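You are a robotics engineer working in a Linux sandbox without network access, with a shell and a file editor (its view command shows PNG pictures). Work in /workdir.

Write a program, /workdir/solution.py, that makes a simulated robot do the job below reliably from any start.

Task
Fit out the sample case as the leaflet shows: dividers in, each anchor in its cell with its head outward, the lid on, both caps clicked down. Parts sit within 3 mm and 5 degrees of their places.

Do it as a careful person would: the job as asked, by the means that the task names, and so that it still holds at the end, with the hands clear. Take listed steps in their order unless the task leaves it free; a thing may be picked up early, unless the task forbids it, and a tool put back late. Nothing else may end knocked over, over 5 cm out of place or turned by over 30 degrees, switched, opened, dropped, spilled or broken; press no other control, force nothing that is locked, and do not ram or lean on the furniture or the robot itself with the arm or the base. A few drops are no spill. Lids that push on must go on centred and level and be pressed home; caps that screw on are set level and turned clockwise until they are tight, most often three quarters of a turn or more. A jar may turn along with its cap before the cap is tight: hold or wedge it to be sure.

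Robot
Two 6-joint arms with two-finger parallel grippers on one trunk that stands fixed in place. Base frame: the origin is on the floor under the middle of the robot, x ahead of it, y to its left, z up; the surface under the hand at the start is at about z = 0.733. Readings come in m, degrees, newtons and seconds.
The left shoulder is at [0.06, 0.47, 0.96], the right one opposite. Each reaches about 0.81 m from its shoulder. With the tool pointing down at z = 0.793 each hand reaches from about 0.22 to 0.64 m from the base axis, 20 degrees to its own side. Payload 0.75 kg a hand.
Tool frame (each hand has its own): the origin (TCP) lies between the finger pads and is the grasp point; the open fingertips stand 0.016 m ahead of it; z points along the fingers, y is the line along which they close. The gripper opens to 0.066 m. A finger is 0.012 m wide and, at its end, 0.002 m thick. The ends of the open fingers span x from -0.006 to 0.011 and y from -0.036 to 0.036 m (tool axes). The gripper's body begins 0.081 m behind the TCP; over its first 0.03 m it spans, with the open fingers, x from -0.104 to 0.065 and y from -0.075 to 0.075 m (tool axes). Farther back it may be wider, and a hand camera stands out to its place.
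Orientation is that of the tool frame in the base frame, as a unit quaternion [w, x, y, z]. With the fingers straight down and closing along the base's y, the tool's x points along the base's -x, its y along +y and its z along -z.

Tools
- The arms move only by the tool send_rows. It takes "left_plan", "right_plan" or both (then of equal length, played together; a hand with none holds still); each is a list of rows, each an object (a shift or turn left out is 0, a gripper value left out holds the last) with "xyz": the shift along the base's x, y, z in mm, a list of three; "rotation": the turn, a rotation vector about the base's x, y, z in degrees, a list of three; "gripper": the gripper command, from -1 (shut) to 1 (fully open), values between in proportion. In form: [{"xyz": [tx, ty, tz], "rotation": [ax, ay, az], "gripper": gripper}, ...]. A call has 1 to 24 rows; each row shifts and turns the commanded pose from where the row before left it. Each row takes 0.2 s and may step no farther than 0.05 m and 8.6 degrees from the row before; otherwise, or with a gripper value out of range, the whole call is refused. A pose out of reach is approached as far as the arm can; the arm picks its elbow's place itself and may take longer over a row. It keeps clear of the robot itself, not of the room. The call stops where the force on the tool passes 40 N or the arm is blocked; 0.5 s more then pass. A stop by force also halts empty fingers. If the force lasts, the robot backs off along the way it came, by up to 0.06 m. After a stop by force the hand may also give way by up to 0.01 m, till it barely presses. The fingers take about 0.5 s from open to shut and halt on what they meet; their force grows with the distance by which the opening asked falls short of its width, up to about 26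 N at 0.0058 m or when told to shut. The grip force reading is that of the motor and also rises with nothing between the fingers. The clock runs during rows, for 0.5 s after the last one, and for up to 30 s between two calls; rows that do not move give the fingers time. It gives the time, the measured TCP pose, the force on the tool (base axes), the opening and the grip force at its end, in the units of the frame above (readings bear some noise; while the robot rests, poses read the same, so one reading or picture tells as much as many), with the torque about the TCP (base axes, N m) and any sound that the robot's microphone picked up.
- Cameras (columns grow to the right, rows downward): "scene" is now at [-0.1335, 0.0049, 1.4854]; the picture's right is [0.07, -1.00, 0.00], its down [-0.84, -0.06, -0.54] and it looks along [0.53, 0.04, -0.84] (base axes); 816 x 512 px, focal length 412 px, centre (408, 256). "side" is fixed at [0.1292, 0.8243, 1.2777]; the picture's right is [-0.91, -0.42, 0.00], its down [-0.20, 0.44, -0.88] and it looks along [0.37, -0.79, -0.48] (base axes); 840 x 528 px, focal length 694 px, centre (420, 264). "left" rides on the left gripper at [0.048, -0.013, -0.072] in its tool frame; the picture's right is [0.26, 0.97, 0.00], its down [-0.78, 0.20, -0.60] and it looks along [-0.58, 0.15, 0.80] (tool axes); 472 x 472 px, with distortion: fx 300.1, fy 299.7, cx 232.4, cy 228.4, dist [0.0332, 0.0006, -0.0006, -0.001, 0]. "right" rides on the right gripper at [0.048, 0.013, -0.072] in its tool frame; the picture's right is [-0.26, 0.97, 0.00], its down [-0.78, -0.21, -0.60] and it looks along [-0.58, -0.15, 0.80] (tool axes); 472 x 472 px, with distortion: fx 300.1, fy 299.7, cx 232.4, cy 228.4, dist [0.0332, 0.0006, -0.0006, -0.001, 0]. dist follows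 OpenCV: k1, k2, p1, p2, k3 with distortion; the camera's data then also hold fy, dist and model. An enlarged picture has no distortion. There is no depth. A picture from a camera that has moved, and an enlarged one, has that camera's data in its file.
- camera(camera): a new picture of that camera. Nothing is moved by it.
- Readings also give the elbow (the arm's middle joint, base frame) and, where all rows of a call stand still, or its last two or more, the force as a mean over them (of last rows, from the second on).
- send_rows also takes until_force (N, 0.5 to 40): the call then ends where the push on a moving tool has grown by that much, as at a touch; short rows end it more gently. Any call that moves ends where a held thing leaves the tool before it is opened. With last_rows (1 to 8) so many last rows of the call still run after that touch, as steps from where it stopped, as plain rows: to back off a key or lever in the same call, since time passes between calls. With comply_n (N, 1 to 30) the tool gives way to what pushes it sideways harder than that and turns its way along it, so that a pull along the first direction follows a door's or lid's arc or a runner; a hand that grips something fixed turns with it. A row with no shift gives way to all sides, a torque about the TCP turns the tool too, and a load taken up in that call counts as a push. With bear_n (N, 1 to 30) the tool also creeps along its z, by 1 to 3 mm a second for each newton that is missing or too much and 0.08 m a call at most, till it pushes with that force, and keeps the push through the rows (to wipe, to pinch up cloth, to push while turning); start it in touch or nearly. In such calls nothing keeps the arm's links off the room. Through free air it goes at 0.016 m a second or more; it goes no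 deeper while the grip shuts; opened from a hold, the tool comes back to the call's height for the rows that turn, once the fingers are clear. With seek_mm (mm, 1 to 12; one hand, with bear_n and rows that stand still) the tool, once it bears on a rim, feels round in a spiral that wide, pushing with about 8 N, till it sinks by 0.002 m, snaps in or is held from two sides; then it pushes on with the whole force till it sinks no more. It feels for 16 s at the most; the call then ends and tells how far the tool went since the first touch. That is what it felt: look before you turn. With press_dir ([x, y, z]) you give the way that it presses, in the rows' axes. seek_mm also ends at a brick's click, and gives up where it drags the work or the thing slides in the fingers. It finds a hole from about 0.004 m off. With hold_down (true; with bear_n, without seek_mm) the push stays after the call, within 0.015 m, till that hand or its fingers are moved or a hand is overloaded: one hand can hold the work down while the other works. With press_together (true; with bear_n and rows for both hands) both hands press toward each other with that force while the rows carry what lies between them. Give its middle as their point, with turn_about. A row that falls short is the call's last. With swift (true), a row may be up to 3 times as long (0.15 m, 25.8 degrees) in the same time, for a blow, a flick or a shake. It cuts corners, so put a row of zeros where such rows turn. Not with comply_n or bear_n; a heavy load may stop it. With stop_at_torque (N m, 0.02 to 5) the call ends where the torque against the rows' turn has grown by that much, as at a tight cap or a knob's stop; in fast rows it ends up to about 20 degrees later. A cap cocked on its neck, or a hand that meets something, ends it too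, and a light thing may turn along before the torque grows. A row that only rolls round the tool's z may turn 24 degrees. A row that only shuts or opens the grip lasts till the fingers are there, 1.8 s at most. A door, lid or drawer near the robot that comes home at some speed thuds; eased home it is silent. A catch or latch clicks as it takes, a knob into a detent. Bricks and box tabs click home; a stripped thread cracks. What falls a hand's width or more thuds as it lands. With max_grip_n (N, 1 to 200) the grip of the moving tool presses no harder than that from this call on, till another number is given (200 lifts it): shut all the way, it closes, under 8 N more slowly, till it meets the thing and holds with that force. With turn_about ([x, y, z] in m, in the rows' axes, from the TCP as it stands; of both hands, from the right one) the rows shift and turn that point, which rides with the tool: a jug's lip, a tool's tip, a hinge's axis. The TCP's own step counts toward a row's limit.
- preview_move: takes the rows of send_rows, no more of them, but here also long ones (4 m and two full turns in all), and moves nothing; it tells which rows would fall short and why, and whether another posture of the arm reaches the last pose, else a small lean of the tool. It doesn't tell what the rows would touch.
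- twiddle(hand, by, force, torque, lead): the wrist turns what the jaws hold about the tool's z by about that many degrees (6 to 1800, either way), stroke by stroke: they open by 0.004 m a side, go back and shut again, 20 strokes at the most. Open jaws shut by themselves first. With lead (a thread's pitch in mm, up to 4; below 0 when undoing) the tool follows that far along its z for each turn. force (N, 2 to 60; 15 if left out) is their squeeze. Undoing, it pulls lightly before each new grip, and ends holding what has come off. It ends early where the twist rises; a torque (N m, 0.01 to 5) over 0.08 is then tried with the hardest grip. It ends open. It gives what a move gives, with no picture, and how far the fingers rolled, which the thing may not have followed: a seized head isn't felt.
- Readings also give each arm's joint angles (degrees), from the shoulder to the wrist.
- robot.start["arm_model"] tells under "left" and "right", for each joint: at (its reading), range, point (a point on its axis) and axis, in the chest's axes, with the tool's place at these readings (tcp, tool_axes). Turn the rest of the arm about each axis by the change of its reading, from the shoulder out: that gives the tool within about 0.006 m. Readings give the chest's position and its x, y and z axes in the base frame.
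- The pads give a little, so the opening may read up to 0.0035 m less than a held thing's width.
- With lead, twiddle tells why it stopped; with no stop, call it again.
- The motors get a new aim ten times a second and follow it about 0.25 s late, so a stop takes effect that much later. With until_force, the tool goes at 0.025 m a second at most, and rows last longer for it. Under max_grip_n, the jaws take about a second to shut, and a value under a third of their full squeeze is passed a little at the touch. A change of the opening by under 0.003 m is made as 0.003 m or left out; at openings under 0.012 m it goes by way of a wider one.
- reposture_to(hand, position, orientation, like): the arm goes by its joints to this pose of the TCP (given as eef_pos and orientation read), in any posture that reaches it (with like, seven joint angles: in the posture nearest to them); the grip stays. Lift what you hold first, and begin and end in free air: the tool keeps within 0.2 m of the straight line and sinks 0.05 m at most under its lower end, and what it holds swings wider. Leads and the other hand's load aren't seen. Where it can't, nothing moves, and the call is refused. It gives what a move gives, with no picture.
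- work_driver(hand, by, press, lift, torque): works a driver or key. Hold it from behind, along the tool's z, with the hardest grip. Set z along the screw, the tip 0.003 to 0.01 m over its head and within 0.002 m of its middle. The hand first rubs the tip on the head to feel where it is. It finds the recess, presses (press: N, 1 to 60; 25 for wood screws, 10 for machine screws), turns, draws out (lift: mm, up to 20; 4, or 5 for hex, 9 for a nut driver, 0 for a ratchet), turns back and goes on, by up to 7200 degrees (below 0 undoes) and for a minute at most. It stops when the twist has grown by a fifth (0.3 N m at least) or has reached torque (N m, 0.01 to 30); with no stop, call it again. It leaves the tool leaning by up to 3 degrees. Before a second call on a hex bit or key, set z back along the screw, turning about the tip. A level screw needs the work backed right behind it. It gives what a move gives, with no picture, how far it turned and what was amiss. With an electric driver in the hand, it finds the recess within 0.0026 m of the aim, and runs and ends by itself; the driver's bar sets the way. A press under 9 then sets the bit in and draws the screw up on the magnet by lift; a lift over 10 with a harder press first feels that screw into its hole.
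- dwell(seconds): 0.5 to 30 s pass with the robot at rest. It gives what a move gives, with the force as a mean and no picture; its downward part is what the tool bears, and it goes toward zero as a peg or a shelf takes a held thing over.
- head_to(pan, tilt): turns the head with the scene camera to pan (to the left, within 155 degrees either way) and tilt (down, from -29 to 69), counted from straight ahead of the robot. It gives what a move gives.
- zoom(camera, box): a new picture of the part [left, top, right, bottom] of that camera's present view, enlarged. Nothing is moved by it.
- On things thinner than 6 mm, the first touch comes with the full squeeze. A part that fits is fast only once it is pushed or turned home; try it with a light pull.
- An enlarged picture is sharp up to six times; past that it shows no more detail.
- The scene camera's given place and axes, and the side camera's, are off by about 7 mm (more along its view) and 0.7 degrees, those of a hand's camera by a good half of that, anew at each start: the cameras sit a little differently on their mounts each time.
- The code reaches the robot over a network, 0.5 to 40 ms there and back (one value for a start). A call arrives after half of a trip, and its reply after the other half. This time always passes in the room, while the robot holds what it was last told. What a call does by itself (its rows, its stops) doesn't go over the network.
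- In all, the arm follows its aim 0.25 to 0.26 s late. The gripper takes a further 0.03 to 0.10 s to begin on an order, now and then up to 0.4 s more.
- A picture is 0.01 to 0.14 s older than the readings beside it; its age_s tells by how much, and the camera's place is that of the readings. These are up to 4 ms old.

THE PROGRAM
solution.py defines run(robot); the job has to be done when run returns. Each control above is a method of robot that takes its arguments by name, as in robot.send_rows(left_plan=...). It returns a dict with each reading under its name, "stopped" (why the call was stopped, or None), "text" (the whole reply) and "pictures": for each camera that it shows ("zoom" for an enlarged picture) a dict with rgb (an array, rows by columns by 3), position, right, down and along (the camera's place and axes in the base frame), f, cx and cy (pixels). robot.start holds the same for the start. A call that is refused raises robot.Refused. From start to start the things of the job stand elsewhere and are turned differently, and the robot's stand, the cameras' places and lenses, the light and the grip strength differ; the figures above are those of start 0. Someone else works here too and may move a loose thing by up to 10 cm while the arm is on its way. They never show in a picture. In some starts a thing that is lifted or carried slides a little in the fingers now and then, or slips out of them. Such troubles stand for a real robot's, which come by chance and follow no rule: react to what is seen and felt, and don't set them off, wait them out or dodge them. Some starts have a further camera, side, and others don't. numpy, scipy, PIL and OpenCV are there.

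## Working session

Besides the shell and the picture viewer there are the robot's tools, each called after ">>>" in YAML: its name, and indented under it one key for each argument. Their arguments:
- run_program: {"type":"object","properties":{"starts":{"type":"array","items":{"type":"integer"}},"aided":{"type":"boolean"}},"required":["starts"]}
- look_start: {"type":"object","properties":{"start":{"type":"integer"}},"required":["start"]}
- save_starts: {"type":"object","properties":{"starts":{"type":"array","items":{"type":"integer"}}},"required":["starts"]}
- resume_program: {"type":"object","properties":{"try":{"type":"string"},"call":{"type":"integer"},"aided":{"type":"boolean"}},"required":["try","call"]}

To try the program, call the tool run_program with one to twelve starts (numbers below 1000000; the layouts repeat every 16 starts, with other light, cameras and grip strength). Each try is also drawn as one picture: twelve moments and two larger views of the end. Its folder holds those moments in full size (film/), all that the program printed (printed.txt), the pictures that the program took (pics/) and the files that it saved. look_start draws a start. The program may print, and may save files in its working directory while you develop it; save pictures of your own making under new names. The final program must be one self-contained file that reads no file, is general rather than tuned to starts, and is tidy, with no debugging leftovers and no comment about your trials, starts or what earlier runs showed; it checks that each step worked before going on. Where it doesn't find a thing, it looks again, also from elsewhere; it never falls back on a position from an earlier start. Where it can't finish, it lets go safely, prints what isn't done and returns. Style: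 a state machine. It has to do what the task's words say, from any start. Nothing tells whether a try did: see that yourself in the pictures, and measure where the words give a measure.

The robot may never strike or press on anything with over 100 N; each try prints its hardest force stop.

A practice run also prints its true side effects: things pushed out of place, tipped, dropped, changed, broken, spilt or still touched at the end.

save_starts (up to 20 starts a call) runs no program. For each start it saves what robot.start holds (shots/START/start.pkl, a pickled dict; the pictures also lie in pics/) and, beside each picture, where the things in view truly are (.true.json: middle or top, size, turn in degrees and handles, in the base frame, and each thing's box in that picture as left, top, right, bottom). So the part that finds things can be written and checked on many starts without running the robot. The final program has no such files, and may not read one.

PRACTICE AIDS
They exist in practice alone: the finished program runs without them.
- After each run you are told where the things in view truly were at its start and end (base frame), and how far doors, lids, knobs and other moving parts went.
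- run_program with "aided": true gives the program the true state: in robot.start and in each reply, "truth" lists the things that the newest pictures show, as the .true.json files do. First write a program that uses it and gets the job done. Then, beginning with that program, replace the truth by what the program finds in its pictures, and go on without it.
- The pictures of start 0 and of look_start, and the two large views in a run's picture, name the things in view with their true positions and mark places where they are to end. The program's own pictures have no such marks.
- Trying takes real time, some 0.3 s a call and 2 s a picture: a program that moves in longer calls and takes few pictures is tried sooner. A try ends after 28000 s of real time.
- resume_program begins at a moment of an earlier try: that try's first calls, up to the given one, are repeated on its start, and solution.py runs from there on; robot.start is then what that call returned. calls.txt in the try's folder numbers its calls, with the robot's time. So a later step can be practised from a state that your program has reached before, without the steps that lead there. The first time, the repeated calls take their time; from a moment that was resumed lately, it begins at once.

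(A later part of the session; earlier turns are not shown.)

```bash
cd /workdir && ls && wc -l src/* && cat src/10_head.py src/20_models.py
```

```text
build.sh
core.py
data.py
dev.py
ed.py
ev.sh
explib.py
fin.py
kin.py
looks.py
mock.py
mont.py
moves.py
pics
pics.py
plot.py
py
replay.py
runs
seated.py
shots
solution.py
src
start0
stills.py
tmp
viz.py
   145 src/10_head.py
   216 src/20_models.py
   299 src/30_vision.py
    99 src/40_overview.py
   130 src/50_chain.py
   259 src/60_arm.py
   238 src/70_parts.py
   293 src/80_bench.py
   245 src/85_plans.py
   210 src/88_work.py
   225 src/90_job.py
  2359 total
"""Fits out the anchor sample case: dividers, anchors, lid and caps.

Every part has a small solid model. Its outline is fitted to the camera pictures, which gives the poses of
the parts and of the hands in one table-level frame. The soft arms are steered by those poses.
Lengths are in mm; angles are in radians unless a name or docstring says degrees.
"""
import collections
import contextlib
import copy
import itertools

import cv2
import numpy as np
from scipy.linalg import block_diag
from scipy.optimize import linear_sum_assignment
from scipy.spatial import ConvexHull
from scipy.spatial.transform import Rotation

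# ---------------------------------------------------------------------------------------------- poses

DEG = np.pi / 180
UP = np.array([0.0, 0.0, 1.0])


def pose_of(position=(0, 0, 0), axes=None):
    pose = np.eye(4)
    pose[:3, 3] = position
    if axes is not None:
        pose[:3, :3] = axes
    return pose


def shift(x=0.0, y=0.0, z=0.0):
    return pose_of((x, y, z))


def rotation(vector):
    return cv2.Rodrigues(np.array(vector, float))[0]


def turn(x=0.0, y=0.0, z=0.0):
    return pose_of(axes=rotation((x, y, z)))


def rotvec(axes):
    return Rotation.from_matrix(axes[:3, :3]).as_rotvec()


def inverse(pose):
    return pose_of(-pose[:3, :3].T @ pose[:3, 3], pose[:3, :3].T)


def apply(pose, points):
    return np.asarray(points, float) @ pose[:3, :3].T + pose[:3, 3]


def difference(goal, pose):
    """The shift and the turn, both in the outer axes, that take pose to goal."""
    return np.r_[goal[:3, 3] - pose[:3, 3], rotvec(goal[:3, :3] @ pose[:3, :3].T)]


def moved(pose, step):
    """The counterpart of difference: moved(pose, difference(goal, pose)) is goal."""
    return pose_of(pose[:3, 3] + step[:3], rotation(step[3:]) @ pose[:3, :3])


def raised(pose, height):
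    return shift(z=height) @ pose


def bearing(vector):
    return np.arctan2(vector[1], vector[0])


def yaw_of(pose):
    return bearing(pose[:2, 0])


def roll_of(pose):
    return np.arctan2(pose[2, 1], pose[2, 2])


def flat(pose):
    """The pose, let down level onto the table."""
    return shift(*pose[:2, 3]) @ turn(z=yaw_of(pose))


def wrap(angle):
    return (angle + np.pi) % (2 * np.pi) - np.pi


def norm(vector):
    return float(np.linalg.norm(vector))


def unit(vector):
    return np.asarray(vector, float) / max(norm(vector), 1e-12)


def first(entry):
    return entry[0]


def spread(x=0.0, y=0.0, z=0.0, rx=0.0, ry=0.0, rz=0.0):
    """Standard deviations or tolerances of a pose, given in mm and degrees."""
    return np.array([x, y, z, rx * DEG, ry * DEG, rz * DEG])


class Frame:
    """A pose that is counted from a parent frame, or from the table if it has none."""

    def __init__(self, pose=None, parent=None):
        self.pose = np.eye(4) if pose is None else pose
        self.parent = parent

    def world(self):
        return self.pose if self.parent is None else self.parent.world() @ self.pose

    def place(self, world, parent=None):
        self.parent = parent
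        self.pose = world if parent is None else inverse(parent.world()) @ world

    @contextlib.contextmanager
    def imagined_at(self, world):
        pose, parent = self.pose, self.parent
        self.place(world)
        yield
        self.pose, self.parent = pose, parent

    def level_axes(self):
        """Takes a small shift and turn in the frame's own axes to a step, as nudge takes it."""
        world = self.world()
        axes = (turn(z=-yaw_of(world)) @ world)[:3, :3]
        return block_diag(axes, np.linalg.inv(np.column_stack([[1, 0, 0], axes[1], axes[2]])))

    def nudge(self, step):
        """Shifts the frame ahead, to its left and straight up, and changes its roll, pitch and yaw."""
        world = self.world()
        level = turn(z=yaw_of(world))[:3, :3]
        self.place(moved(world, np.r_[level @ step[:3], level @ [0, *step[4:]]]) @ turn(x=step[3]), self.parent)

    def lineage(self):
        return [self] + ([] if self.parent is None else self.parent.lineage())


# --------------------------------------------------------------------------------------------- models

TABLE, WOOD, FELT, RED, WHITE, BLACK, GOLD, SILVER, BRASS, RACK, PAPER, UNKNOWN = range(12)

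CASE_X, CASE_Y, WALL = 117.5, 96.5, 8.0
FLOOR, RIM = 6.0, 36.0
PIN_X, PIN_TOP = 126.5, 49.7
CROSS_HALF, LONG_HALF, DIVIDER_HEIGHT = 91.0, 112.0, 29.0
GROOVES = (-54.0, -18.0, 18.0, 54.0)
RACK_PITCH, RACK_FLOOR = 26.0, 9.0
LID_X, LID_Y, LID_FRAME, LID_HEIGHT, LID_PANE = 135.5, 96.5, 8.0, 4.2, 3.5
HANDLE_X, HANDLE_Y, HANDLE_TOP = 5.9, 30.0, 22.7
CAP_RADIUS, CAP_HEIGHT = 10.0, 17.7
SLEEVE_RADIUS, WASHER_RADIUS = 7.0, 12.0
FINGERTIP, FULL_GAP = 16.0, 66.0
USUAL_TABLE_HEIGHT = 733.0

# The leaflet's plan, seen from the labelled side: x to the right, y to the back.
CELL_X = {GOLD: -55.5, SILVER: 55.5}
CELL_Y = {"eye": 72.0, "hook": 36.0, "dome": 0.0, "stud": -36.0, "countersunk": -72.0}
METAL_NAME = {GOLD: "gold", SILVER: "silver"}
WASHER_AT = {"eye": 10.4, "hook": 10.4, "dome": 27.0, "stud": 31.0, "countersunk": 47.0}


class Shape:
    """A union of convex pieces, each given as (colour, corner points)."""

    def __init__(self, pieces):
        points, planes, edges, first_plane, middles = [], [], [], [], []
        for number, (_, corners) in enumerate(pieces):
            hull = ConvexHull(corners)
            _, first, face = np.unique(hull.equations.round(4) + 0.0, axis=0, return_index=True,
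                                       return_inverse=True)
            face = face.ravel() + len(planes)
            for here, corner in itertools.product(range(len(face)), range(3)):
                there = hull.neighbors[here, corner]
                if here < there and face[here] != face[there]:
                    ends = np.delete(hull.simplices[here], corner) + len(points)
                    edges.append([*ends, face[here], face[there], number])
            first_plane.append(len(planes))
            planes.extend(hull.equations[first])
            points.extend(corners)
            middles.append(np.mean(corners, axis=0))
        self.points, self.planes, self.edges = np.array(points, float), np.array(planes), np.array(edges)
        self.first_plane, self.middles = np.array(first_plane), np.array(middles)
        self.colours = np.array([colour for colour, _ in pieces])
        self.pieces = [np.array(corners, float) for _, corners in pieces]
        self.low, self.high = self.points.min(axis=0), self.points.max(axis=0)

    def hit(self, origin, rays):
        """How far along each ray the shape is met (inf if it isn't), and the colour there."""
        depth, colour = np.full(len(rays), np.inf), np.zeros(len(rays), int)
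        rays = np.where(np.abs(rays) < 1e-9, 1e-9, rays)
        a, b = (self.low - origin) / rays, (self.high - origin) / rays
        near = np.flatnonzero(np.minimum(a, b).max(axis=1) <= np.maximum(a, b).min(axis=1))
        if len(near):
            rate = (rays[near] @ self.planes[:, :3].T + 1e-12).astype(np.float32)
            reach = -(self.planes[:, :3] @ origin + self.planes[:, 3]).astype(np.float32) / rate
            enter = np.maximum.reduceat(np.where(rate < 0, reach, -np.inf), self.first_plane, axis=1)
            leave = np.minimum.reduceat(np.where(rate > 0, reach, np.inf), self.first_plane, axis=1)
            enter[(enter > leave) | (enter < 1.0)] = np.inf
            depth[near], colour[near] = enter.min(axis=1), self.colours[enter.argmin(axis=1)]
        return depth, colour

    def distance(self, points, limit):
        """About how near the nearest of the points comes to the shape, if that is under the limit."""
        points = points[np.all((points > self.low - limit) & (points < self.high + limit), axis=1)]
        heights = points @ self.planes[:, :3].T + self.planes[:, 3]
        return np.maximum.reduceat(heights, self.first_plane, axis=1).min(initial=limit)

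    def wireframe(self, spacing):
        """Points along the edges."""
        return np.vstack([np.linspace(a, b, int(norm(b - a) / spacing) + 2) for a, b in self.points[self.edges[:, :2]]])


class Body(Frame):
    """A thing with a shape, and perhaps with a pane, the shape of a part that can be seen through."""

    pane = None

    def __init__(self, name, shape, pose=None, parent=None):
        super().__init__(pose, parent)
        self.name, self.shape = name, shape


def box(xs, ys, zs):
    return np.array(list(itertools.product(xs, ys, zs)), float)


def lathe(profile, axis, sides=20):
    """A solid of revolution about x (axis 0) or z (axis 2), from (height, radius) pairs."""
    angles = np.arange(sides) * 2 * np.pi / sides
    grow = 2 / (1 + np.cos(np.pi / sides)) if sides > 6 else 1.0
    rings = [[h, grow * r * np.cos(a), grow * r * np.sin(a)] for h, r in profile for a in angles]
    return np.roll(rings, axis, axis=1)


def plate(outline):
    return np.array([[x, y, z] for x, z in outline for y in (-1.5, 1.5)], float)


def case_shape():
    inner_x, inner_y, heights = CASE_X - WALL, CASE_Y - WALL, (FLOOR, RIM)
    pieces = [(WOOD, box((-CASE_X, CASE_X), (-CASE_Y, CASE_Y), (0, FLOOR - 0.1))),
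              (FELT, box((-inner_x - 3, inner_x + 3), (-inner_y - 3, inner_y + 3), (1, FLOOR)))]
    stops = (-inner_y - 5,) + GROOVES + (inner_y + 5,)
    for s in (-1, 1):
        pieces += [(WOOD, box((-CASE_X, CASE_X), (s * (inner_y + 3), s * CASE_Y), heights)),
                   (WOOD, box((s * (inner_x + 3), s * CASE_X), (-CASE_Y, CASE_Y), heights)),
                   (WOOD, box((s * CASE_X, s * (PIN_X + 9)), (-12, 12), (0, RIM))),
                   (BRASS, lathe([(RIM, 4), (PIN_TOP - 1.5, 4), (PIN_TOP, 2.5)], 2) + [s * PIN_X, 0, 0])]
        pieces += [(WOOD, box((t * 1.9, t * inner_x), (s * inner_y, s * (inner_y + 3)), heights))
                   for t in (-1, 1)]
        pieces += [(WOOD, box((s * inner_x, s * (inner_x + 3)), (a + 1.9, b - 1.9), heights))
                   for a, b in zip(stops, stops[1:])]
    return Shape(pieces)


def divider_shape(colour, half, slots, slots_up):
    """A divider along x, with the middle of its lower edge at the origin."""
    top, middle = DIVIDER_HEIGHT, DIVIDER_HEIGHT / 2
    outlines = [[(-half, middle), (-half, 1.5), (1.5 - half, 0), (half - 1.5, 0), (half, 1.5), (half, middle)]]
    stops = (-half - 1.9,) + slots + (half + 1.9,)
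    for a, b in zip(stops, stops[1:]):
        a, b = a + 1.9, b - 1.9
        outlines.append([(a, middle), (a, top - 2.5), (a + 1.5, top), (b - 1.5, top), (b, top - 2.5), (b, middle)])
    return Shape([(colour, plate([(x, z if slots_up else top - z) for x, z in outline])) for outline in outlines])


def rack_shape():
    """The rack's slots run along x; the cross divider's slot lies at its -y end."""
    pieces = [(RACK, box((-75, 75), (-64, 64), (0, RACK_FLOOR)))]
    stops = [-66] + [RACK_PITCH * i for i in range(-2, 3)] + [66]
    for x, (a, b) in itertools.product((-60, 60), zip(stops, stops[1:])):
        pieces.append((RACK, box((x - 10, x + 10), (a + 2, b - 2), (RACK_FLOOR, RACK_FLOOR + 9))))
    return Shape(pieces)


def lid_shape():
    pieces = [(BLACK, box((-HANDLE_X, HANDLE_X), (-HANDLE_Y, HANDLE_Y), (LID_PANE, HANDLE_TOP)))]
    for s in (-1, 1):
        pieces.append((RED, box((-LID_X, LID_X), (s * (LID_Y - LID_FRAME), s * LID_Y), (0, LID_HEIGHT))))
        pieces += [(RED, box((s * (LID_X - LID_FRAME), s * LID_X), (t * 14, t * LID_Y), (0, LID_HEIGHT)))
                   for t in (-1, 1)]
    return Shape(pieces)


def cap_shape():
    return Shape([(BLACK, lathe([(0, CAP_RADIUS), (CAP_HEIGHT - 2.5, CAP_RADIUS), (CAP_HEIGHT, 7)], 2, 32))])


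def anchor_shape(metal, head):
    """An anchor along x, with its middle at the origin and its head toward +x."""
    at, tail = WASHER_AT[head], -49.5 if head in ("eye", "hook") else -49.0
    solids = [lathe([(tail, SLEEVE_RADIUS), (tail + 12, 5.5)], 0),
              lathe([(tail + 12, SLEEVE_RADIUS), (at, SLEEVE_RADIUS)], 0)]
    if head == "countersunk":
        solids.append(lathe([(at - 6, SLEEVE_RADIUS), (at, WASHER_RADIUS), (at + 2, WASHER_RADIUS)], 0))
    else:
        solids += [lathe([(at, WASHER_RADIUS), (at + 2.2, WASHER_RADIUS)], 0),
                   lathe([(at + 2.2, 9.0), (at + 10, 9.0)], 0, 12)]
    if head == "stud":
        solids.append(lathe([(41, 4.7), (47.5, 4.7), (49, 3.5)], 0, 12))
    elif head == "dome":
        solids.append(lathe([(37, 8), (41, 8), (44, 7.4), (46.6, 5.7), (48.4, 3.1), (49, 0.8)], 0, 12))
    elif head != "countersunk":
        solids.append(lathe([(20, 3.5), (25, 3.5)], 0, 8))
        section = lathe([(0, 3.3)], 0, 10) + [0, -10.5, 0]
        angles = np.linspace(-60, 170, 11) if head == "hook" else np.linspace(0, 360, 16)
        rings = [apply(shift(x=34.7) @ turn(z=(a + 90) * DEG), section) for a in angles]
        solids += [np.vstack(pair) for pair in zip(rings, rings[1:])]
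    return Shape([(metal, solid) for solid in solids])


def lying_anchor(head, roll):
    """The pose of an anchor that rests on its tail and its washer, over the spot under its middle. roll: degrees."""
    slope = (WASHER_RADIUS - SLEEVE_RADIUS) / (WASHER_AT[head] + 49)
    return shift(z=SLEEVE_RADIUS + 49 * slope) @ turn(y=-np.arctan(slope)) @ turn(x=roll * DEG)


def finger_shape(side, colour, margin=0.0):
    """A finger in the tool's axes, with the inner edge of its tip at y = 0. Its root is known only roughly."""
    def solid(sections, margin):
        return np.vstack([box((x0 - margin, x1 + margin), (side * (y0 - margin), side * (y1 + margin)), [FINGERTIP - h])
                          for h, x0, x1, y0, y1 in sections])

    sections = [(-margin, 0.5, 10.4, 0.0, 2.0), (52, -18.3, 20.8, 5.2, 24.6), (62, -31, 26, 6.0, 31),
                (80, -31, 26, 7.5, 31)]
    if margin:
        return Shape([(colour, solid(sections, margin))])
    return Shape([(colour, solid(sections[:2], 0)), (UNKNOWN, solid([(49, *sections[1][1:]), sections[1]], 1.5))])


def palm_shape():
    return Shape([(UNKNOWN, box((-22, 22), (-78, 78), (-95, -66))),
                  (UNKNOWN, box((-38, 38), (-30, 30), (-225, -90))),
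                  (UNKNOWN, box((-118, -30), (-24, 24), (-132, -86))),
                  (UNKNOWN, box((22, 66), (-24, 24), (-115, -69)))])


def forearm_shape():
    """From the wrist, at the origin, along x to the elbow."""
    return Shape([(UNKNOWN, box((-30, 320), (-40, 40), (-35, 35)))])


def platform_shape():
    """The plate on which the arms stand, in the base frame."""
    return Shape([(UNKNOWN, box((-60, 178), (-640, 640), (790, 833)))])


def leaflet_shape():
    """The board leans toward +x. Only its lower part is seen against the table."""
    return Shape([(colour, apply(turn(y=32 * DEG), box((0, 4), (-212, 212), heights)))
                  for colour, heights in ((PAPER, (0, 110)), (UNKNOWN, (110, 304)))])
```

```bash
cd /workdir && cat src/70_parts.py src/80_bench.py
```

```text
# ---------------------------------------------------------------------------------------------- parts

HALF_TURN = turn(z=np.pi)
QUARTER_TURNS = [turn(z=k * np.pi / 2) for k in range(4)]
SLIDES = [spread(x=-5), spread(x=5)]
CELL_LEANS = (0, -9, 9, -17, 17, -24, 24, -32)  # degrees by which a hand may lean along a cell
ANY_COLOUR = range(WOOD, PAPER)

Grasp = collections.namedtuple("Grasp", "pose width gap cost")
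Grasp.__doc__ = "The hand's pose in a part's frame, the part's width there, the opening to come with, and a handicap."


def pinch(point, yaw, lean=0, depth=3.0):
    """The hand's pose with its fingertips a little past a point, leaning about the line along which it closes.

    The angles are in degrees.
    """
    return shift(*point) @ downward(yaw * DEG, lean * DEG) @ shift(z=depth) @ inverse(PINCH)


def perches_on(heights, half_length):
    """The steps that lift each end of a part by one of the heights."""
    return [spread(z=(a + b) / 2, ry=(a - b) / (2 * half_length) / DEG) for a in heights for b in heights]


class Part(Body):
    """A thing on the table. Its pose counts only while it is found, and so is the thing that it lies in.

    pattern, height and turns tell how to search an overview for it, and lies how it may rest on a spot found so.
    seats are the poses in the case in which it is where it belongs; entry is the height over a seat at which it
    begins to go in, and slack how far the fingers open to leave it there.
    play is how far a look may correct its pose, strays are the ways in which it may have shifted unseen, and
    perches those in which it may have stuck over its seat.
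    """

    pattern, height, turns, lies = None, 0, 36, [np.eye(4)]
    seats, symmetries, entry, slack = [], [np.eye(4)], 0, 14
    play, strays, perches = spread(0.5, 0.5, rz=0.5), SLIDES, []

    def __init__(self, name, shape):
        super().__init__(name, shape)
        self.found = False
        self.bounds = Shape([(UNKNOWN, box(*zip(shape.low, shape.high)))]).wireframe(15)

    def known(self):
        return all(frame.found for frame in self.lineage() if isinstance(frame, Part))

    def middle(self):
        return apply(self.world(), (self.shape.low + self.shape.high) / 2)

    def corners(self, margin=0.0):
        return apply(self.world(), box(*zip(self.shape.low - margin, self.shape.high + margin)))

    def ends(self):
        """The points of the part that must be right when it goes into its seat."""
        return np.array([[self.shape.low[0], 0, 0], [self.shape.high[0], 0, 0]])

    def miss(self, seat):
        """How far the ends of a part that lies in the case are from their places in a seat."""
        return min((apply(self.pose, self.ends()) - apply(seat @ symmetry, self.ends())
                    for symmetry in self.symmetries), key=norm)

    def in_case(self):
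        return isinstance(self.parent, Case) and self.found

    def sits_in(self, seat):
        return self.in_case() and np.abs(self.miss(seat)).max() < 2.6

    def seated(self):
        return any(self.sits_in(seat) for seat in self.seats)

    def stance(self):
        """The frame in which its grasps are given."""
        return self.world()

    def grasps(self, final):
        """The ways to take it: for putting it into its seat if final, else for setting it down elsewhere."""
        return []

    def hand_at(self, grasp):
        return self.stance() @ grasp.pose

    def hand_for(self, target, hand, final):
        """Where a hand that holds the part has to go so that the part comes to a target."""
        return target @ inverse(self.world()) @ hand


class Leaflet(Part):
    pattern = [(ANY_COLOUR, [patch(222, 40)])]
    lies = [turn(z=k * np.pi / 2) @ shift(x=-40) for k in (-1, 1)]


class Case(Part):
    pattern, height, lies = [((FELT,), [patch(CASE_X - 14, CASE_Y - 14)])], 21, QUARTER_TURNS

    def grasps(self, final):
        spots = [((x, k * (CASE_Y - WALL / 2)), 0) for x in (-80, -50, -20, 20, 50, 80) for k in (-1, 1)]
        spots += [((k * (CASE_X - WALL / 2), y), 90) for y in (-66, -38, 38, 66) for k in (-1, 1)]
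        return [Grasp(pinch((*point, RIM - depth), yaw + flip, lean), WALL, gap, abs(lean) / 100 + cost)
                for point, yaw in spots for flip in (0, 180) for lean in (0, -12, 12, -25, 25, -38)
                for depth, gap, cost in ((15, 26, 0), (5, 18, 1.5))]

    @staticmethod
    def viewpoints():
        """The poses of an open hand in which its camera looks into all the cells."""
        return [Grasp(side @ shift(55 - 5.5 * lean, 0, 290) @ downward(0, lean * DEG), 0, FULL_GAP, abs(lean) / 100)
                for side in (np.eye(4), HALF_TURN) for lean in (0, 10, -10, -20)]

    @staticmethod
    def distances(points):
        """How far points of the case's frame lie outside its outline, seen from above."""
        sizes = np.abs(points[..., :2])
        return np.minimum(*[np.linalg.norm(np.maximum(sizes - half, 0), axis=-1)
                            for half in ([CASE_X, CASE_Y], [PIN_X + 9, 12])])


class Rack(Part):
    pattern = [((RED,), [patch(CROSS_HALF, 9, y=-52)]), ((WHITE,), [patch(LONG_HALF, 48, y=13)])]
    height, lies = 22, QUARTER_TURNS


class Divider(Part):
    symmetries, entry = [np.eye(4), HALF_TURN], RIM - FLOOR
    play = spread(0.5, 0.1, rx=0.3, rz=0.05)

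    def __init__(self, rack, slot):
        self.cross = slot == 0
        if self.cross:
            super().__init__("cross divider", divider_shape(RED, CROSS_HALF, GROOVES, True))
            self.seats = [shift(z=FLOOR) @ turn(z=np.pi / 2)]
        else:
            super().__init__(f"long divider {slot}", divider_shape(WHITE, LONG_HALF, (0.0,), False))
            self.seats = [shift(y=y, z=FLOOR) for y in GROOVES]
        self.pose, self.parent, self.found = shift(y=RACK_PITCH * (slot - 2), z=RACK_FLOOR), rack, True
        self.perches = perches_on((0, 8, 16, 24, 30), self.shape.high[0])

    def grasps(self, final):
        return [Grasp(pinch((x, 0, DIVIDER_HEIGHT - 11), yaw, lean), 3, 17, abs(lean) / 60 + abs(x) / 100)
                for x in ((0, -36, 36) if self.cross else (-20, 20, -40, 40))
                for yaw in (0, 180) for lean in (0, -10, 10, -20, 20, -30)]


class Anchor(Part):
    height, turns = 10, 24
    entry, slack = RIM - FLOOR, 3.2
    perches = [spread(y=y, z=z, ry=k * z) for y in (-4, 4) for z, k in ((0, 0), (10, -1), (10, 1))]

    # The rolls, in degrees, in which it is sought. It is set aside with the first and seated with the last:
    # a hook that lies flat would roll away at the least jolt, so it gets its heavy side turned down.
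    ROLLS = {"eye": (0, -60, 60, 0), "hook": (-55, 0, -180, -125, -90)}

    def __init__(self, metal, head):
        super().__init__(f"{METAL_NAME[metal]} {head} anchor", anchor_shape(metal, head))
        self.metal, self.pattern = metal, [((metal,), [patch(46, 4.5)])]
        self.round, self.rolls_freely, rolls = head not in self.ROLLS, head != "hook", self.ROLLS.get(head, [0])
        self.play = spread(0.5, 0.5, rx=0 if self.round else 1, rz=0.5)
        self.strays = SLIDES + [spread(y=y, rx=0 if self.round else -5 * y) for y in (-5, 5)]
        self.waist = min(0, WASHER_AT[head] - 21)  # where it is best taken
        self.shank = WASHER_AT[head] - 16 - self.waist  # how much nearer to the head it can be taken
        self.lies = [side @ lying_anchor(head, roll)
                     for roll in dict.fromkeys(rolls) for side in (np.eye(4), HALF_TURN)]
        outward = turn(z=np.pi * (CELL_X[metal] < 0))
        self.seats = [shift(CELL_X[metal], CELL_Y[head], FLOOR) @ outward @ lying_anchor(head, rolls[-1])]

    def sits_in(self, seat):
        return self.in_case() and np.all(np.abs(self.miss(seat)) < [9, 13, 5])

    def off_centre(self):
        """How far it lies from the middle of its cell, along the cell and across it."""
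        return self.miss(self.seats[0]).mean(axis=0)[:2]

    def stance(self):
        return self.world() @ turn(x=-roll_of(self.world()))

    def grasps(self, final):
        """The hand may be tilted about the anchor's axis: to get at it, or to roll it on the way."""
        wanted = roll_of((self.seats if final else self.lies)[0])
        to_roll = 0 if self.round else wrap(wanted - roll_of(self.world())) / DEG
        if not final:
            ways = (0, -20, self.shank), range(-54, 37, 6), range(-45, 46, 5)
        elif self.round:
            ways = [0], CELL_LEANS, (0, -15, 15, -28, 28)
        else:
            ways = [0], CELL_LEANS, [np.clip(-to_roll, -37, 37)] if abs(to_roll) < 41 else []
        return [Grasp(turn(x=tilt * DEG) @ pinch((self.waist + x, 0, 0), yaw, lean, 3.5 - abs(tilt) / 30),
                      2 * SLEEVE_RADIUS, 30 - abs(tilt) / 4,
                      abs(lean) / 100 + max(abs(tilt), abs(tilt + to_roll)) / 30 + abs(x) / 60)
                for yaw, x, lean, tilt in itertools.product((0, 180), *ways)]

    def touches(self):
        """The ways to put the fingertips on top of it."""
        return [Grasp(pinch((self.waist, 0, SLEEVE_RADIUS + 5 * np.sin(abs(lean) * DEG)), yaw, lean, 0),
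                      0, 3.5, abs(lean) / 40) for yaw in (0, 180) for lean in CELL_LEANS]

    def hand_for(self, target, hand, final):
        """The anchor is rolled on from its target as far as it takes to spare the hand a needless or a great tilt."""
        grasp = inverse(self.world()) @ hand
        tilt = wrap(roll_of(target) - np.arctan2(-grasp[1, 2], -grasp[2, 2]))
        limit = 0 if final or self.round else 30 * DEG
        return target @ turn(x=np.clip(tilt, -limit, limit) - tilt) @ grasp


class Lid(Part):
    pattern = [((RED,), [patch(LID_X, 2, y=k * (LID_Y - 4)) for k in (-1, 1)]
                + [patch(2, LID_Y, x=k * (LID_X - 4)) for k in (-1, 1)])]
    height, turns = 3, 90
    pane = Shape([(UNKNOWN, box((0.5 - LID_X, LID_X - 0.5), (0.5 - LID_Y, LID_Y - 0.5), (0.5, LID_PANE - 0.1)))])
    seats, symmetries, entry, slack = [shift(z=RIM)], [np.eye(4), HALF_TURN], PIN_TOP - RIM, 18
    perches = perches_on((0, PIN_TOP - RIM), PIN_X)

    def grasps(self, final):
        ways = [(90, 2 * HANDLE_X, 32, 0), (0, 2 * HANDLE_Y, FULL_GAP, 1)]
        return [Grasp(pinch((0, 0, HANDLE_TOP - 9), yaw + flip, lean), width, gap, cost + abs(lean) / 60)
                for yaw, width, gap, cost in ways for flip in (0, 180) for lean in range(-48, 37, 6)]


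class Cap(Part):
    pattern, height, turns = [((BLACK,), [lathe([(0, 8)], 2)])], 10, 1
    seats = [shift(x=k * PIN_X, z=RIM + LID_PANE) for k in (-1, 1)]
    symmetries, entry = [turn(z=yaw * DEG) for yaw in range(0, 360, 30)], PIN_TOP - RIM - LID_PANE
    play, perches = spread(0.5, 0.5), [spread(z=z) for z in (0, 5, 10)]

    def ends(self):
        return np.array([[0, 0, 0], [0, 0, 10]])

    def sits_in(self, seat):
        return self.in_case() and np.all(np.abs(self.miss(seat)) < [3.5, 3.5, 9])

    def grasps(self, final):
        return [Grasp(pinch((0, 0, 10), yaw, lean), 2 * CAP_RADIUS, 36, abs(lean) / 50)
                for yaw in range(0, 360, 15) for lean in ((0, -12, 12, -24) if final else range(-55, 41, 5))]

    def touches(self):
        """The ways to put the fingertips on top of it."""
        return [Grasp(pinch((0, 0, CAP_HEIGHT), yaw, lean, depth=0), 0, 0, abs(lean) / 15)
                for yaw in range(0, 360, 15) for lean in (0, -10, 10, -20, 20)]


# ---------------------------------------------------------------------------------------------- bench

TILES = [box((x, x + 390), (y, y + 440), (0, 40)) for x in (150, 500) for y in (-640, -220, 200)]
HAND_PLAY = spread(2, 2, 2, 0.6, 0.6, 0.6)
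SLIPS = [spread(x=x, ry=angle) for x in (0, -11, 11) for angle in (0, -7, 7, -15, 15, -25, 25)][1:]
SEEN = 0.5  # the share of its outline by which a thing counts as seen


class Bench:
    """Knows where the things on the table are, and keeps that up to date by looking."""

    def __init__(self, link, arms):
        self.link, self.arms = link, arms
        self.leaflet, self.case = Leaflet("leaflet", leaflet_shape()), Case("case", case_shape())
        self.rack, self.lid = Rack("rack", rack_shape()), Lid("lid", lid_shape())
        self.dividers = [Divider(self.rack, slot) for slot in range(5)]
        self.anchors = [Anchor(metal, head) for metal in CELL_X for head in CELL_Y]
        self.caps = [Cap(f"{which} cap", cap_shape()) for which in ("first", "second")]
        self.kit = [*self.dividers, *self.anchors, self.lid, *self.caps]
        self.parts = [self.leaflet, self.case, self.rack, *self.kit]
        self.table, self.levelled, self.label_seen = None, False, False
        self.link.act("head_to", pan=0, tilt=52)
        picture = self.link.picture("scene")
        self.camera = Camera("scene", picture, raised(given_pose(picture), -USUAL_TABLE_HEIGHT))
        self.platform = Body("platform", platform_shape(), inverse(given_pose(picture)), self.camera)
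        View(self.camera, picture)

    def found(self):
        return [part for part in self.parts if part.known()]

    def scenery(self):
        return [part for part in self.found() if all(part is not arm.held for arm in self.arms)]

    def group(self, part):
        """A part and what lies in it."""
        return [other for other in self.parts if other is part or other.found and other.parent is part]

    def free_seats(self, part):
        return [seat for seat in part.seats
                if not any(type(other) is type(part) and other.sits_in(seat) for other in self.kit if other is not part)]

    def bodies(self):
        return self.found() + [self.platform] + [body for arm in self.arms for body in arm.bodies]

    def close_up(self, points):
        return View(self.camera, self.link.picture("scene", self.camera.box_around(points)))

    def case_views(self, arms):
        """Close-ups of the case by the head's camera and by those of parked arms."""
        views = [self.close_up(self.case.corners(35))]
        self.follow(self.case, views[0])
        for arm in arms:
            arm.update()
            view = arm.view(apply(self.case.world(), box((-135, 135), (-100, 100), (0, 70))))
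            if self.locate_hand(arm, view, 600) or self.locate_hand(arm, view, 600, lost=True):
                views.append(view)
        return views

    # Finding things

    def survey(self):
        """Looks over the whole table with the head's camera."""
        overview = Overview([self.close_up(tile) for tile in TILES], self.table)
        self.confirm([part for part in self.scenery() if part.parent is None], overview.views)
        if not self.case.found:
            self.find(self.case, overview)
        if self.case.found and all(arm.calibrated for arm in self.arms):
            self.inspect()
        self.find_missing(overview)

    def confirm(self, parts, views):
        """Forgets the things that should be in sight and are not."""
        fits = [Fit(views, self.group(part), self.bodies(), {part: part.play * 4}, 4) for part in parts]
        for part, fit in zip(parts, fits):
            if len(fit.misfits()) > 20 and fit.share() < SEEN:
                fit.undo()
                part.found = False

    def inspect(self, closely=False):
        """Looks into the case from three sides: at its label, at what should be there, and for what has gone missing.

        Only when a hand looks in closely are things forgotten that don't show.
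        """
        views = self.case_views(self.arms)
        hands = {view.camera.parent: HAND_PLAY for view in views[1:]}
        Fit(views, self.scenery(), self.bodies(), {self.case: self.case.play, **hands}, 3)
        if not any(anchor.seated() for anchor in self.anchors):
            self.read_label(views)
        for part in self.kit:
            if part.in_case():
                fit = self.refit_in_case(part, views)
                part.found = not closely or len(fit.misfits()) < 20 or fit.share() > SEEN
        for part in self.kit:
            if not part.found:
                self.find_in_case(part, views)

    def read_label(self, views):
        """Turns the case's frame, if need be, so that the label is on its -y wall."""
        votes = 0
        for side, view in itertools.product((-1, 1), views):
            spots = apply(self.case.world(), box(range(-50, 51, 4), [side * CASE_Y], (12, 15, 22, 25)))
            local = apply(inverse(view.camera.world()), spots)
            pixels = view.pixels(local)
            seen = view.contains(pixels, 2) & (np.abs(view.cast(pixels, self.bodies())[0] - local[:, 2]) < 1)
            facing = side * unit((inverse(self.case.world()) @ view.camera.world())[:3, 3] - [0, side * CASE_Y, 0])[1]
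            if seen.sum() > 30 and facing > 0.2:
                red = view.tints(view.sample(pixels[None, seen]))[0, :, :2].sum(axis=1) > 0.5
                votes += side * facing * np.clip(red.mean() / 0.25 - 1, -1, 2)
        self.label_seen = self.label_seen or abs(votes) > 0.1
        if votes > 0.1:
            for part in self.parts:
                if part.parent is self.case:
                    part.pose = HALF_TURN @ part.pose
            self.case.pose = self.case.pose @ HALF_TURN

    def find_in_case(self, part, views):
        results = [(0.6, part.pose, part.parent, False)]
        for seat in self.free_seats(part):
            part.pose, part.parent, part.found = seat, self.case, True
            fit = self.refit_in_case(part, views)
            results.append((fit.share() * (fit.matches() > 25), part.pose, self.case, True))
        _, part.pose, part.parent, part.found = max(results, key=first)

    def refit_in_case(self, part, views):
        """Fits a part that is in the case. It is taken to rest at its seat's height unless it shows to be stuck higher."""
        last = part.pose
        if not part.seated():
            part.pose = min(part.seats, key=lambda seat: norm(part.miss(seat)))
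        fit = self.refit(part, part, views, part.play * 6, [], part.strays)
        resting, part.pose = part.pose, last
        perched = self.refit(part, part, views, spread(3, 3, 4, 3, 3, 2), [], part.perches if fit.share() < 0.6 else [])
        if not part.seated() and perched.share() > max(SEEN, fit.share() + 0.1):
            return perched
        part.pose = resting
        return fit

    def find_missing(self, overview):
        for part in (self.case, self.rack, self.lid, self.leaflet):
            if not part.found:
                self.find(part, overview)
        if not self.levelled:
            self.level(overview)
        racked = [divider for divider in self.dividers if divider.parent is self.rack and self.rack.found]
        for divider in racked:
            divider.found = True
        self.confirm(racked, overview.views)
        for metal in CELL_X:
            self.find_anchors([a for a in self.anchors if a.metal == metal and not a.found], overview)
        for cap in self.caps:
            if not cap.found:
                self.find(cap, overview)

    def level(self, overview):
        """Corrects the head camera's height and tilt so that the big things lie flat on the table."""
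        free = {part: spread(20, 20, rz=2) if part.parent is None else spread(2, 0.3) for part in self.found()}
        for reach in (6, 3):
            Fit(overview.views, [part for part in self.found() if part is not self.leaflet], self.bodies(),
                {**free, self.camera: spread(3, 3, 15, 1, 1, 1)}, reach)
        overview.layers.clear()
        self.table = overview.table = overview.find_table()
        self.levelled = True

    def try_poses(self, part, poses, views):
        """Fits a part that is not found yet from some poses. Gives the best share of its outline seen, and that pose."""
        targets, free = self.group(part), {part: spread(8, 8, rz=6)}
        if not self.levelled:
            free[self.camera] = spread(0, 0, 15)
        reaches, results = (25, 12, 4) if part.shape.high[1] > 50 else (12, 4), []
        for pose in poses:
            part.place(pose)
            fits = [Fit(views, targets, self.bodies() + targets, free, reach) for reach in reaches]
            pose, sight, eye = part.pose, part.middle() - self.camera.pose[:3, 3], self.camera.pose[2, 3]
            fits[0].undo()
            parallax = sight[:2] / sight[2] * (eye - self.camera.pose[2, 3])
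            results.append((fits[-1].share(), shift(*parallax) @ pose))
        return max(results, key=first)

    def find(self, part, overview):
        """Seeks a part by its own colours, and then as anything that covers as much of the table."""
        plan = [apply(inverse(part.world()), member.corners()) * [1, 1, 0] for member in self.group(part)]
        spots = (spot for pattern in (part.pattern, [(ANY_COLOUR, plan)])
                 for spot, _ in overview.search(pattern, part.height, self.bodies(), 3, part.turns))
        best = SEEN, part.pose, part.parent, False
        for spot in spots:
            share, pose = self.try_poses(part, [spot @ lie for lie in part.lies], overview.views)
            if part is self.rack:
                share, pose = self.try_poses(part, [pose @ shift(y=k * RACK_PITCH) for k in (-1, 0, 1)], overview.views)
            best = max(best, (share, pose, None, True), key=first)
            if share > 0.7:
                break
        _, part.pose, part.parent, part.found = best
        self.label_seen &= part is not self.case or any(anchor.seated() for anchor in self.anchors)

    def find_anchors(self, anchors, overview):
        """Finds anchors of one metal, and tells them apart by their outlines."""
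        if not anchors:
            return
        spots = overview.search(anchors[0].pattern, Anchor.height, self.bodies(), len(anchors) + 1, Anchor.turns)
        results = []
        for spot, _ in spots:
            views = overview.views
            if views[0].camera is self.camera:
                views = [self.close_up(apply(spot, patch(60, 20)))]
            results.append([self.try_poses(anchor, [spot @ lie for lie in anchor.lies], views) for anchor in anchors])
        shares = np.array([[share for share, _ in row] for row in results]).reshape(-1, len(anchors))
        for row, column in zip(*linear_sum_assignment(-np.maximum(shares, 0.6))):
            anchors[column].pose, anchors[column].found = results[row][column][1], shares[row, column] > 0.6

    # Looking from a hand

    def locate_hand(self, arm, view, depth=200, lost=False):
        """Fits a hand's pose to what its camera sees at about that depth. Tells whether it fitted."""
        doubt, predicted = arm.calibration.doubt(arm.drive.joints()) + lost * np.diag(3 * HAND_PLAY) ** 2, arm.hand.pose
        deviations = np.repeat([np.sqrt(np.trace(doubt[k:k + 3, k:k + 3]) / 3) for k in (0, 3)], 3)
        reach = min(25.0, 2.5 * (deviations[0] + depth * deviations[3]))
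        guesses = np.random.default_rng(0).multivariate_normal(np.zeros(6), 2 * doubt, 24 if deviations[0] > 4 else 0)
        results = []
        for guess in [np.zeros(6), *guesses]:
            arm.hand.pose = moved(predicted, guess)
            for distance in (reach, 8) if reach > 8 else (reach,):
                fit = Fit([view], self.scenery(), self.bodies(), {arm.hand: deviations}, distance)
            results.append((fit.share(), arm.hand.pose))
            if fit.share() > 0.7:
                break
        share, pose = max(results, key=first)
        arm.hand.pose = pose if share > 0.4 else predicted
        return share > 0.4

    def refit(self, part, frame, views, play, guesses, far_guesses=()):
        """Fits a part by moving a frame, from where that is and from guesses around it. Gives the best fit."""
        start, results = frame.pose, []
        for guess, enough in [(g, 0.93) for g in (spread(), *guesses)] + [(g, 0.7) for g in far_guesses]:
            if results and max(results, key=first)[0] > enough:
                break
            frame.pose = start
            frame.nudge(guess)
            for reach in (5, 3):
                fit = Fit(views, [part], self.bodies(), {frame: play}, reach)
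            results.append((fit.share() - 0.01 * bool(results), frame.pose, fit))
        _, frame.pose, fit = max(results, key=first)
        return fit

    def follow(self, part, view):
        """Refits a thing that may have shifted a little on the table, in a view of the head's camera."""
        before, results = part.pose, []
        for reach in (3, 12, 25):
            part.pose = before
            Fit([view], [part], self.bodies(), {part: spread(reach, reach, rz=reach / 3)}, reach)
            fit = Fit([view], [part], self.bodies(), {part: spread(1, 1, rz=0.3)}, 3)
            if len(fit.misfits()) < 20 or fit.share() > 0.72:
                return
            results.append((fit.share(), part.pose))
        share, part.pose = max(results, key=first)
        if share < SEEN:
            part.pose = before
            raise Setback(f"the {part.name} is not where it was")

    def look(self, arm, part=None):
        """Measures the hand, the part that it holds or is about to take, and what lies around them."""
        around = arm.hand.pose[:3, 3] if part is None else part.middle()
        at_case = part is not None and norm(around - self.case.middle()) < 170
        views = [arm.view()] + (self.case_views([other for other in self.arms if other is not arm]) if at_case else
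                                [self.close_up(apply(shift(*around[:2], 30), patch(130, 200)))])
        free = {other: other.play for other in self.scenery()}
        free.update({view.camera.parent: HAND_PLAY for view in views if view.camera is not self.camera})
        if not self.locate_hand(arm, views[0]) and part is None:
            raise Setback(f"the {arm.side} camera does not see what it should")
        if part is not None:
            if part is arm.held:
                fit = self.refit(part, arm.grip, views, spread(3, 0.4, 3, 1, 4, 0.5), SLIDES, SLIPS)
                free[arm.grip] = spread(1, 0.3, 1, 0.5, 1, 0.3)
            elif part.parent is self.case:
                fit = self.refit_in_case(part, views)
            else:
                fit = self.refit(part, part, views, part.play * 6, part.strays)
            if fit.share() < 0.4:
                raise Setback(f"the {part.name} is not where it was")
        fit = Fit(views, self.found(), self.bodies(), free, 3)
        for each in self.arms:
            if each.hand in free:
                each.seen_at(fit.covariance(each.hand) if fit.share(camera=each.camera) > 0.4 else None)
        return fit

    def search(self, arm):
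        """Looks for missing things with the camera of a hand."""
        view = arm.view()
        self.locate_hand(arm, view)
        overview = Overview([view])
        self.table = overview.table = overview.table | self.table
        self.find_missing(overview)
```

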